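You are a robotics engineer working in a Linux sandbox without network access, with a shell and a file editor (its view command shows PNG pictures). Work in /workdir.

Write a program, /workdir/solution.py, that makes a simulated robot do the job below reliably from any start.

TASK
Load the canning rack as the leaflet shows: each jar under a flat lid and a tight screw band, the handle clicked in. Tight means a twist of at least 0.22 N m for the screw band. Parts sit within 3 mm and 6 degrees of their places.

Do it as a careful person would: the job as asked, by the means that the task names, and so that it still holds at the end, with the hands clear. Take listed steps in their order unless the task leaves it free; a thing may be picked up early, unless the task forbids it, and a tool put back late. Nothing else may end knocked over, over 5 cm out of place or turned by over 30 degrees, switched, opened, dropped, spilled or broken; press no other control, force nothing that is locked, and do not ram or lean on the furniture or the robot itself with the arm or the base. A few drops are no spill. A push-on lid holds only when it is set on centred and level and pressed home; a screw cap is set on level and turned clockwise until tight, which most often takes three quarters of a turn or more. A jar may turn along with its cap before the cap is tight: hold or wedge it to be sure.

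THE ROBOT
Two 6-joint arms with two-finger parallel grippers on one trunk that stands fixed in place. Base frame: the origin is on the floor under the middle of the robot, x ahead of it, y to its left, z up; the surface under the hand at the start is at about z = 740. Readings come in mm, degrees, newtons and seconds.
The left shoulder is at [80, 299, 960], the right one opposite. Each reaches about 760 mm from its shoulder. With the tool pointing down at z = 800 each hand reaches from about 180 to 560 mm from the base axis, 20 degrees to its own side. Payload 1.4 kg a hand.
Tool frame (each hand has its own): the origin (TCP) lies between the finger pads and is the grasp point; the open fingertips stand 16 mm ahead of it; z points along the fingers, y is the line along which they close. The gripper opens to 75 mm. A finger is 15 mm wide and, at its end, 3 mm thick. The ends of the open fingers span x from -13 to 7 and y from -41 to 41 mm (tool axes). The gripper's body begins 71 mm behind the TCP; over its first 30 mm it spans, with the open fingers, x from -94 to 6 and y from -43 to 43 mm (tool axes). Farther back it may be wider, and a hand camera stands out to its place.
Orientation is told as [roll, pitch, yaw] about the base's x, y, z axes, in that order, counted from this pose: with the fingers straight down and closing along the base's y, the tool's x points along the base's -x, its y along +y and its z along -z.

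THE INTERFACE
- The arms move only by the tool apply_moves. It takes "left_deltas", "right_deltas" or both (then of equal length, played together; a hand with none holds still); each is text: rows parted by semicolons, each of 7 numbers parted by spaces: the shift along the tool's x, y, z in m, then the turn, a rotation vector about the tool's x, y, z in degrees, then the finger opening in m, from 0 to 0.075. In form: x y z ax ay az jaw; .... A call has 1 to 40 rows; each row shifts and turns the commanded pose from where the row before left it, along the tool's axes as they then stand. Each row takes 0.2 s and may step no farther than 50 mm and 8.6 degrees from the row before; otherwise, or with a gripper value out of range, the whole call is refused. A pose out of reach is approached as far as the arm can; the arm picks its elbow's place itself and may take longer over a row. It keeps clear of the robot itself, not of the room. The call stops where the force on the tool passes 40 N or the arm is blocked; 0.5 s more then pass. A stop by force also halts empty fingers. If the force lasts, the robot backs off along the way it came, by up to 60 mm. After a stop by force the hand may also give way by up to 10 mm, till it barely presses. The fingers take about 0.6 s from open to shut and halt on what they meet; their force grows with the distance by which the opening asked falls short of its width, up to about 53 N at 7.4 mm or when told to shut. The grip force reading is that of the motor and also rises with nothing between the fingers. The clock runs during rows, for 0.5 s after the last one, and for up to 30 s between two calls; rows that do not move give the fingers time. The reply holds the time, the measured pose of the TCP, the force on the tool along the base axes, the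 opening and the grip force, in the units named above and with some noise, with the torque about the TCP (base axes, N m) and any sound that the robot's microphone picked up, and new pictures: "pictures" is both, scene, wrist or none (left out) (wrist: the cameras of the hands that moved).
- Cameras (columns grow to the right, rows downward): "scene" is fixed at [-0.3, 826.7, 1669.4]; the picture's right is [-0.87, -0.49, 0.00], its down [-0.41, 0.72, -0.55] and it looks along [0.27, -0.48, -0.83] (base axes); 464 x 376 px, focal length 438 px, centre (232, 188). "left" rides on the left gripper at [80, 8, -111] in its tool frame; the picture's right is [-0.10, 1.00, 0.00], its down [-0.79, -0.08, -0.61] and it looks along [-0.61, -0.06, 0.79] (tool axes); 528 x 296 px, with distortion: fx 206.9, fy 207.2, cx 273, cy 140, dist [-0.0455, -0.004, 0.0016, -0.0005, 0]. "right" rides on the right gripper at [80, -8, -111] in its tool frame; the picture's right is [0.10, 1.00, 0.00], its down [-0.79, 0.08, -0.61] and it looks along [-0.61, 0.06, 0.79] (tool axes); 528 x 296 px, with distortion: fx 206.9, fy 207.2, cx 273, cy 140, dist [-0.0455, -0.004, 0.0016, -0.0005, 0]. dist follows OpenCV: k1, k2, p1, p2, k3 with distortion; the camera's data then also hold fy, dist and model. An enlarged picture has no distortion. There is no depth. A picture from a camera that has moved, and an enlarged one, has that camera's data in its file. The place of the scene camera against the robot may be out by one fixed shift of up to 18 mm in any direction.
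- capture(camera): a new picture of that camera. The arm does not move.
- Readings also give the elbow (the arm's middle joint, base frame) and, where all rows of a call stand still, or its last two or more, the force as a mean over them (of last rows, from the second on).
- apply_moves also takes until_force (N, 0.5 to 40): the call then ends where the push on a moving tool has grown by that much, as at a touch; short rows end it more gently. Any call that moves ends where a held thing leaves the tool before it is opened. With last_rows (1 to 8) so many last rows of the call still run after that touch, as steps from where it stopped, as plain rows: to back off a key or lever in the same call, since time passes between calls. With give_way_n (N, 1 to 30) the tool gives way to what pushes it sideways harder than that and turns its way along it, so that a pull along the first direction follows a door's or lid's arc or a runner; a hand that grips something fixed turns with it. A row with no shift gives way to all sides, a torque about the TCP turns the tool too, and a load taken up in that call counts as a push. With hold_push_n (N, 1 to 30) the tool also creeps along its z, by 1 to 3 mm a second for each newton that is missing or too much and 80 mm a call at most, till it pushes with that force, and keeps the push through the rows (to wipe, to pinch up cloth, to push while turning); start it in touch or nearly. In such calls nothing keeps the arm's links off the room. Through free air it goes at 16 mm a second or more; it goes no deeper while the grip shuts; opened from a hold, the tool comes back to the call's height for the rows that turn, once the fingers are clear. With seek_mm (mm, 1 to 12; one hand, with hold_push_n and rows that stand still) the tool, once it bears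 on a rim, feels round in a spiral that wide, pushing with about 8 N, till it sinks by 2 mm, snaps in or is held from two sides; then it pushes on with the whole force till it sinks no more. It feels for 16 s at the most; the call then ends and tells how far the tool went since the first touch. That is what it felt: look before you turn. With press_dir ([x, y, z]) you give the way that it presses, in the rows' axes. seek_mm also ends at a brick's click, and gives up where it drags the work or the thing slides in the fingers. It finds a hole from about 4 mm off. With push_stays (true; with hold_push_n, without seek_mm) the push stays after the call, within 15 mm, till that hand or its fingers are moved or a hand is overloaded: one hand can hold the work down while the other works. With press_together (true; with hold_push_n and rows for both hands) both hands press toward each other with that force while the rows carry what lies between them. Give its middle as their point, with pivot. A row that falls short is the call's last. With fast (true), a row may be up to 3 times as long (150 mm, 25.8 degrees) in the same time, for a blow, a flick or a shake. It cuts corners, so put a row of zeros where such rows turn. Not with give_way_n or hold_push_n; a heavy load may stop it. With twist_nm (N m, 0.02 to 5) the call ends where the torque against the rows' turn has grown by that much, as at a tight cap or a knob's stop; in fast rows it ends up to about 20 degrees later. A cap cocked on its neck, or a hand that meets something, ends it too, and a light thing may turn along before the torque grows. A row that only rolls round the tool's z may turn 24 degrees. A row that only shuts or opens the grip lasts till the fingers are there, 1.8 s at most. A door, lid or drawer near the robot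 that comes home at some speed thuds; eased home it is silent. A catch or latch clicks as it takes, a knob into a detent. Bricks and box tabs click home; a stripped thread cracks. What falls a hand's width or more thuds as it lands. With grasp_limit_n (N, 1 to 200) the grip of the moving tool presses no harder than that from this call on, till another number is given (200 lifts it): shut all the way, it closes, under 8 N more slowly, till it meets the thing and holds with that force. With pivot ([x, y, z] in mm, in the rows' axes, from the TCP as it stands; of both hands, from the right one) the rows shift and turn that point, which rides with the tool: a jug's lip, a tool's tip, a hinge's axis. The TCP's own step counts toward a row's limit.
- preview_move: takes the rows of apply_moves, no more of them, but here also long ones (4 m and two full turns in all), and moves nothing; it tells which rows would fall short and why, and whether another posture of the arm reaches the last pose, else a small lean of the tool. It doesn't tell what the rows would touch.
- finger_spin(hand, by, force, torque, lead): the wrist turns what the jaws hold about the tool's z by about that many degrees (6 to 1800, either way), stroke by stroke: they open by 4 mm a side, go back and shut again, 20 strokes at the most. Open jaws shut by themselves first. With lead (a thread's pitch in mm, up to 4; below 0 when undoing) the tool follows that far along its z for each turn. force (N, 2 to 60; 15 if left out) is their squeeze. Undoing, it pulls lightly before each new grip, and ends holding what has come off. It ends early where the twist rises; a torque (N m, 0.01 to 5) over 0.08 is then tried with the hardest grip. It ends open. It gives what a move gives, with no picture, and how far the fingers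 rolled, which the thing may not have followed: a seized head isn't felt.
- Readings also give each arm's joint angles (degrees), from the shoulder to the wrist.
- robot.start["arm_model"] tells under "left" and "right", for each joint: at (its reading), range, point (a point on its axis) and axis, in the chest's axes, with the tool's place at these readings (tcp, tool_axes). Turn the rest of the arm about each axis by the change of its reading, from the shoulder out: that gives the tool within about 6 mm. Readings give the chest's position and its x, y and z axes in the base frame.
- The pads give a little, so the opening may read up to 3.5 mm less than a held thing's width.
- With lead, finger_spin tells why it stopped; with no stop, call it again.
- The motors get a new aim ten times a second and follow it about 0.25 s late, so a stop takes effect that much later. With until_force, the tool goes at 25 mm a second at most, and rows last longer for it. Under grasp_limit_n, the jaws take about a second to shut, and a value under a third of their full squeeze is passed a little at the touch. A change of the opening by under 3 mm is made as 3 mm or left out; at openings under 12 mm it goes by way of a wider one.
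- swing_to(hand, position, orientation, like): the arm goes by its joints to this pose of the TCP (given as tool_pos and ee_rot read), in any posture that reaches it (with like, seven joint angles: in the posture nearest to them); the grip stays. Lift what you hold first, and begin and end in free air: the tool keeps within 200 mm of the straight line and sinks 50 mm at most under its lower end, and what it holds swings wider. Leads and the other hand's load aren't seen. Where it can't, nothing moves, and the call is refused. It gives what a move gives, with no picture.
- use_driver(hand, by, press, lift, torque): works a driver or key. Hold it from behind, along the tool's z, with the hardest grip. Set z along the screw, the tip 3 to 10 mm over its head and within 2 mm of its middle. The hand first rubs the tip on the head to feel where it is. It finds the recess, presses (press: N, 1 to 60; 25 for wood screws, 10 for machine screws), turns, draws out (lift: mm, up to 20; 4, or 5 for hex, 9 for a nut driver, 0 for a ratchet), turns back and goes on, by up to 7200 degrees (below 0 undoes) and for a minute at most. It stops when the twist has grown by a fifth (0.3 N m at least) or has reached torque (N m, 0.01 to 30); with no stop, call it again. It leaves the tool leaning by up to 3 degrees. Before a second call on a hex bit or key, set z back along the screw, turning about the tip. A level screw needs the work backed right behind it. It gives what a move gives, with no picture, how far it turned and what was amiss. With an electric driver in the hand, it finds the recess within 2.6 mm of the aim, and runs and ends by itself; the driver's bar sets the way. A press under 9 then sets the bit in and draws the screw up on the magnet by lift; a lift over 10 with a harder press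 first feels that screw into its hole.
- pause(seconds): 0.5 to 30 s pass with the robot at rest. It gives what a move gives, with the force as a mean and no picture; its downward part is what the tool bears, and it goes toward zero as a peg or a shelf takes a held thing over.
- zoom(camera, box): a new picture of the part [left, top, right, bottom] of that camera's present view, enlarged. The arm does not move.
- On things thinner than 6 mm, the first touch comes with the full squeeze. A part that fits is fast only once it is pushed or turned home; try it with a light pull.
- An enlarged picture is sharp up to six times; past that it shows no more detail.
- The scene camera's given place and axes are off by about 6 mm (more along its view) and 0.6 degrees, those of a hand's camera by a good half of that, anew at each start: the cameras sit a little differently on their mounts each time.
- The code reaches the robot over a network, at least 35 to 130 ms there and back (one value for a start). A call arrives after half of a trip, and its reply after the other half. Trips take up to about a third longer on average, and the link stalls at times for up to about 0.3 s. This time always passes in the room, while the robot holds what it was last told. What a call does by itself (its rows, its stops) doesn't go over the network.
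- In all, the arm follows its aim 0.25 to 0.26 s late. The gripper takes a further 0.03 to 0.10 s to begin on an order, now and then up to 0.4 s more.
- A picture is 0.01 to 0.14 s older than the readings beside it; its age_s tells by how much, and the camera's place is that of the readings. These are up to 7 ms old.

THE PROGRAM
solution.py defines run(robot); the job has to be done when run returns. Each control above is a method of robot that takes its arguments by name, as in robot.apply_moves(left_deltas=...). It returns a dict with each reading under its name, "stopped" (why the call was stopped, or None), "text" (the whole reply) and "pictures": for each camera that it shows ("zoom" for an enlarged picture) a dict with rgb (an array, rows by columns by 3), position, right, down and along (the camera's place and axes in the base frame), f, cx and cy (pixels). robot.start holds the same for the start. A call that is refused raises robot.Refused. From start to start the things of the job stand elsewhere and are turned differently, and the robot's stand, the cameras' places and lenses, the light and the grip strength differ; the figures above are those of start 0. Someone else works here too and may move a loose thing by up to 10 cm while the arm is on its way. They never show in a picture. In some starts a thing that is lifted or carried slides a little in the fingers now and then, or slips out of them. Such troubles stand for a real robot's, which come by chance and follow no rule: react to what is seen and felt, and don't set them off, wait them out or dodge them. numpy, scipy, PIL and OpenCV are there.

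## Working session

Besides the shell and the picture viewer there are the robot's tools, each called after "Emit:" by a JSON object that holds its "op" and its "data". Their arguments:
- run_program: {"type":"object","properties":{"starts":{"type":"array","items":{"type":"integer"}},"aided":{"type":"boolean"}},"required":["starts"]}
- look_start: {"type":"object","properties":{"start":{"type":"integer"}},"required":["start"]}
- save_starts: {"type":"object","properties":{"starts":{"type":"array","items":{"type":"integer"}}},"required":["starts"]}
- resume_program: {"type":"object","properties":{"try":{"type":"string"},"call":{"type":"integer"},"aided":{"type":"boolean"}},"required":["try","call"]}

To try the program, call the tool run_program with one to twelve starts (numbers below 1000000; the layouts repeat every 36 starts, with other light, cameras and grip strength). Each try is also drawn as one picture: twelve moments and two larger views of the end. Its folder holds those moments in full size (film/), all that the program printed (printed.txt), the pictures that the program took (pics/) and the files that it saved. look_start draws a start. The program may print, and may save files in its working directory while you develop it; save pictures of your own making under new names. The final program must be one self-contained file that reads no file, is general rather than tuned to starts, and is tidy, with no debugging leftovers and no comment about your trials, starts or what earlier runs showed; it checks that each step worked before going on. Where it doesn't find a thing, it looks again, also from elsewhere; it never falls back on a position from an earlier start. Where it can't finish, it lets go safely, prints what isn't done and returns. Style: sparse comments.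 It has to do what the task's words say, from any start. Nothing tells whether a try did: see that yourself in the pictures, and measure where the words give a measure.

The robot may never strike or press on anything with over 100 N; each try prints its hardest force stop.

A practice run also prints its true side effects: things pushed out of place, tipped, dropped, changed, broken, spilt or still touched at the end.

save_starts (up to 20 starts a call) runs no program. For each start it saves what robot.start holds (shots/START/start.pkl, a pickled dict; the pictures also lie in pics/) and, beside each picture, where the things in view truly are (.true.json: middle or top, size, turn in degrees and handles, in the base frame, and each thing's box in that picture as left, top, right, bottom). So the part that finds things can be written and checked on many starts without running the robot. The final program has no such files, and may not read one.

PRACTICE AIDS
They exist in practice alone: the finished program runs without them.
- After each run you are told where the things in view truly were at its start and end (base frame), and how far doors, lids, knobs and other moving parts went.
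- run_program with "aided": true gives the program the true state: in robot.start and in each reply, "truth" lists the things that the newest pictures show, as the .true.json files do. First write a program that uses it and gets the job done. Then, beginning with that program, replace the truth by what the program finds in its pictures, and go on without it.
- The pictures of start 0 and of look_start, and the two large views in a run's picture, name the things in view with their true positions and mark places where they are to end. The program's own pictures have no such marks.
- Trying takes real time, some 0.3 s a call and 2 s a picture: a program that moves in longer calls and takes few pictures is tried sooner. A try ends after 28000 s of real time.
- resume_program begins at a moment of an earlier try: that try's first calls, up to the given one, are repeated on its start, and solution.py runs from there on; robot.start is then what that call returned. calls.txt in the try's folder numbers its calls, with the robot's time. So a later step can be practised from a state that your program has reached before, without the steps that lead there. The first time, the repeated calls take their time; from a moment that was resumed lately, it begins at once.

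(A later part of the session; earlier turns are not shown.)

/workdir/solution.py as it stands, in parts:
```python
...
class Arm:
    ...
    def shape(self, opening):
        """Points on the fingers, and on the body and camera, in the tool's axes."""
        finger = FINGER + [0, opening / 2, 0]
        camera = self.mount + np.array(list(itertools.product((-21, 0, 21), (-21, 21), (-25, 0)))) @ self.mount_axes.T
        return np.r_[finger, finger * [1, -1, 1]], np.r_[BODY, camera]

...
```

View /tmp/ends.png

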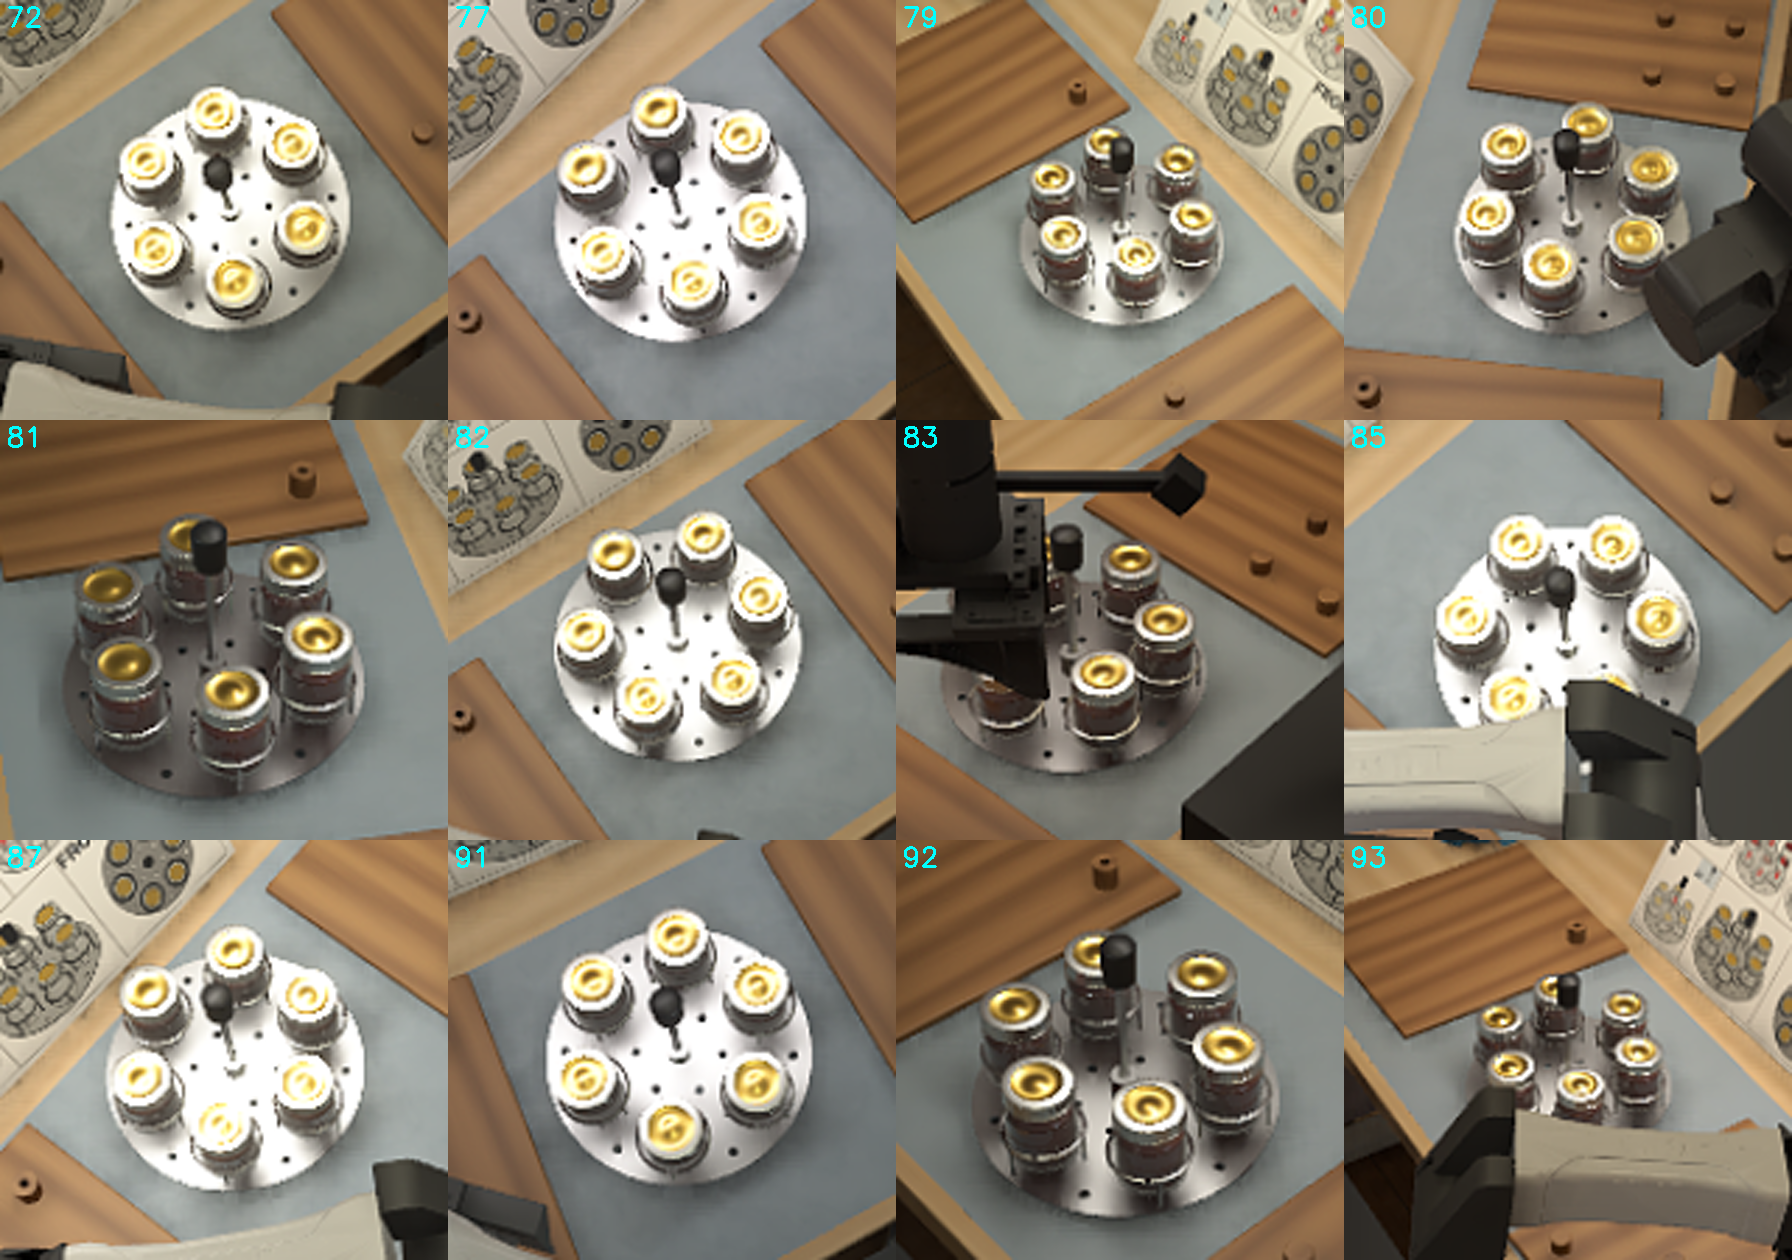

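```bash
cd /workdir/runs; python3 - <<'E'
import cv2,glob,os,numpy as np
rows=[]
for s in (83,85):
    fs=sorted(glob.glob(f'042_start{s}/pics/*.png'),key=lambda f:int(os.path.basename(f).split('_')[0]))[-4:]
    r=[]
    for f in fs:
        im=cv2.imread(f); c=np.zeros((296,440,3),np.uint8); k=min(440/im.shape[1],296/im.shape[0]); im=cv2.resize(im,None,fx=k,fy=k)[:296,:440]; c[:im.shape[0],:im.shape[1]]=im
        cv2.putText(c,f'{s} '+os.path.basename(f)[:-9],(4,18),0,.6,(255,255,0),2); r.append(c)
    rows.append(np.hstack(r))
r=[]
for s in (83,85):
    for f in sorted(glob.glob(f'042_start{s}/film/*.png'))[-2:]:
        c=cv2.resize(cv2.imread(f)[:,80:560],(440,367)); cv2.putText(c,f'{s} '+os.path.basename(f)[:-4],(4,18),0,.6,(255,255,0),2); r.append(c)
rows.append(np.hstack(r))
cv2.imwrite('/tmp/w.png',np.vstack(rows))
E
for s in 79 80 87 93; do echo "== $s"; grep -v -E "^[0-9]+ [0-9.]+ s [a-z_]+$" 042_start$s/calls.txt | head -8 | cut -c1-160; done
cd /workdir; grep -n "#" solution.py | grep -v "# -----" | cut -c1-150; grep -n -i -E "open\(|truth|pickle|start [0-9]|trial|debug" solution.py; grep -n "^import\|^from" solution.py
```

```text
== 79
== 80
== 87
== 93
245:    # the edge lies where the colour itself is half way, not its logarithm
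309:# Circles about the middle of a thing's top: radius, height, and how far a point may face the camera to show
392:    # turned edge on, a circle fits any straight edge
586:# Outer points of a finger, y counted from its pad; and of the gripper's body and wrist
598:    # degrees by which a joint trails its command: unloaded, and per N m as it sinks and as it lifts
602:    # joint offsets, flex, play, shift of the tool, turn of the camera, shift and lean of the whole
651:        # the mount is known against the fingertips, so the camera's own turn goes about them
921:# What a ring holds; a lid is ASKEW till it has been seen to lie level
927:# Hand, distance and bearing from the arm's base, height, tilt, turn of the hand
1166:                # a nearly straight elbow makes the hand's height hard to set
1315:        # an outline tells little of its distance, least of all when seen edge on
1383:            # lids and bands are set on best by a hand that is not steeply tilted
1418:        # up the edge that it leans on, or else slantwise to the boards' edges
1511:            # it has slid down and hangs by its neck
1517:            # shut fingertips may be inside a band or a jar
1733:            # the jar has been tipped back
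1845:                # a wedged thread can resist before it is run down, so the descent has to bear the twist out
1945:                    # the rod has gone over the socket's edge
6:import copy
7:import itertools
8:from dataclasses import dataclass, field
10:import cv2
11:import numpy as np
12:from scipy import ndimage
13:from scipy.optimize import least_squares
14:from scipy.spatial.transform import Rotation
```

View /tmp/w.png

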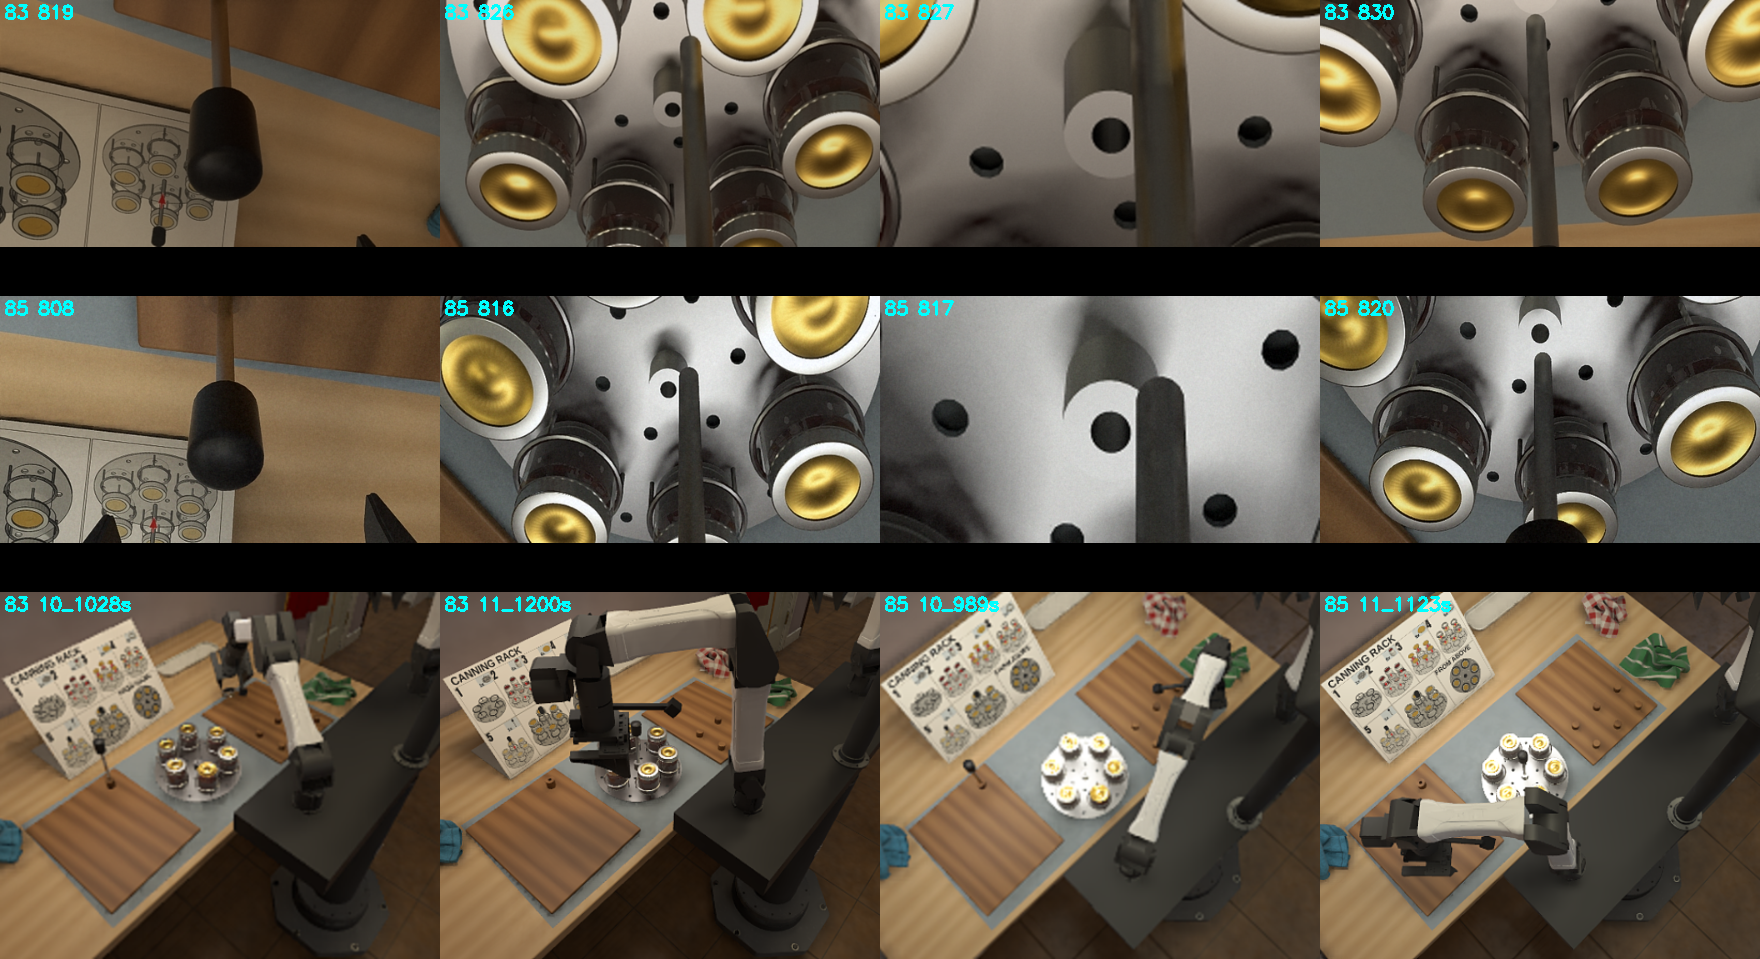

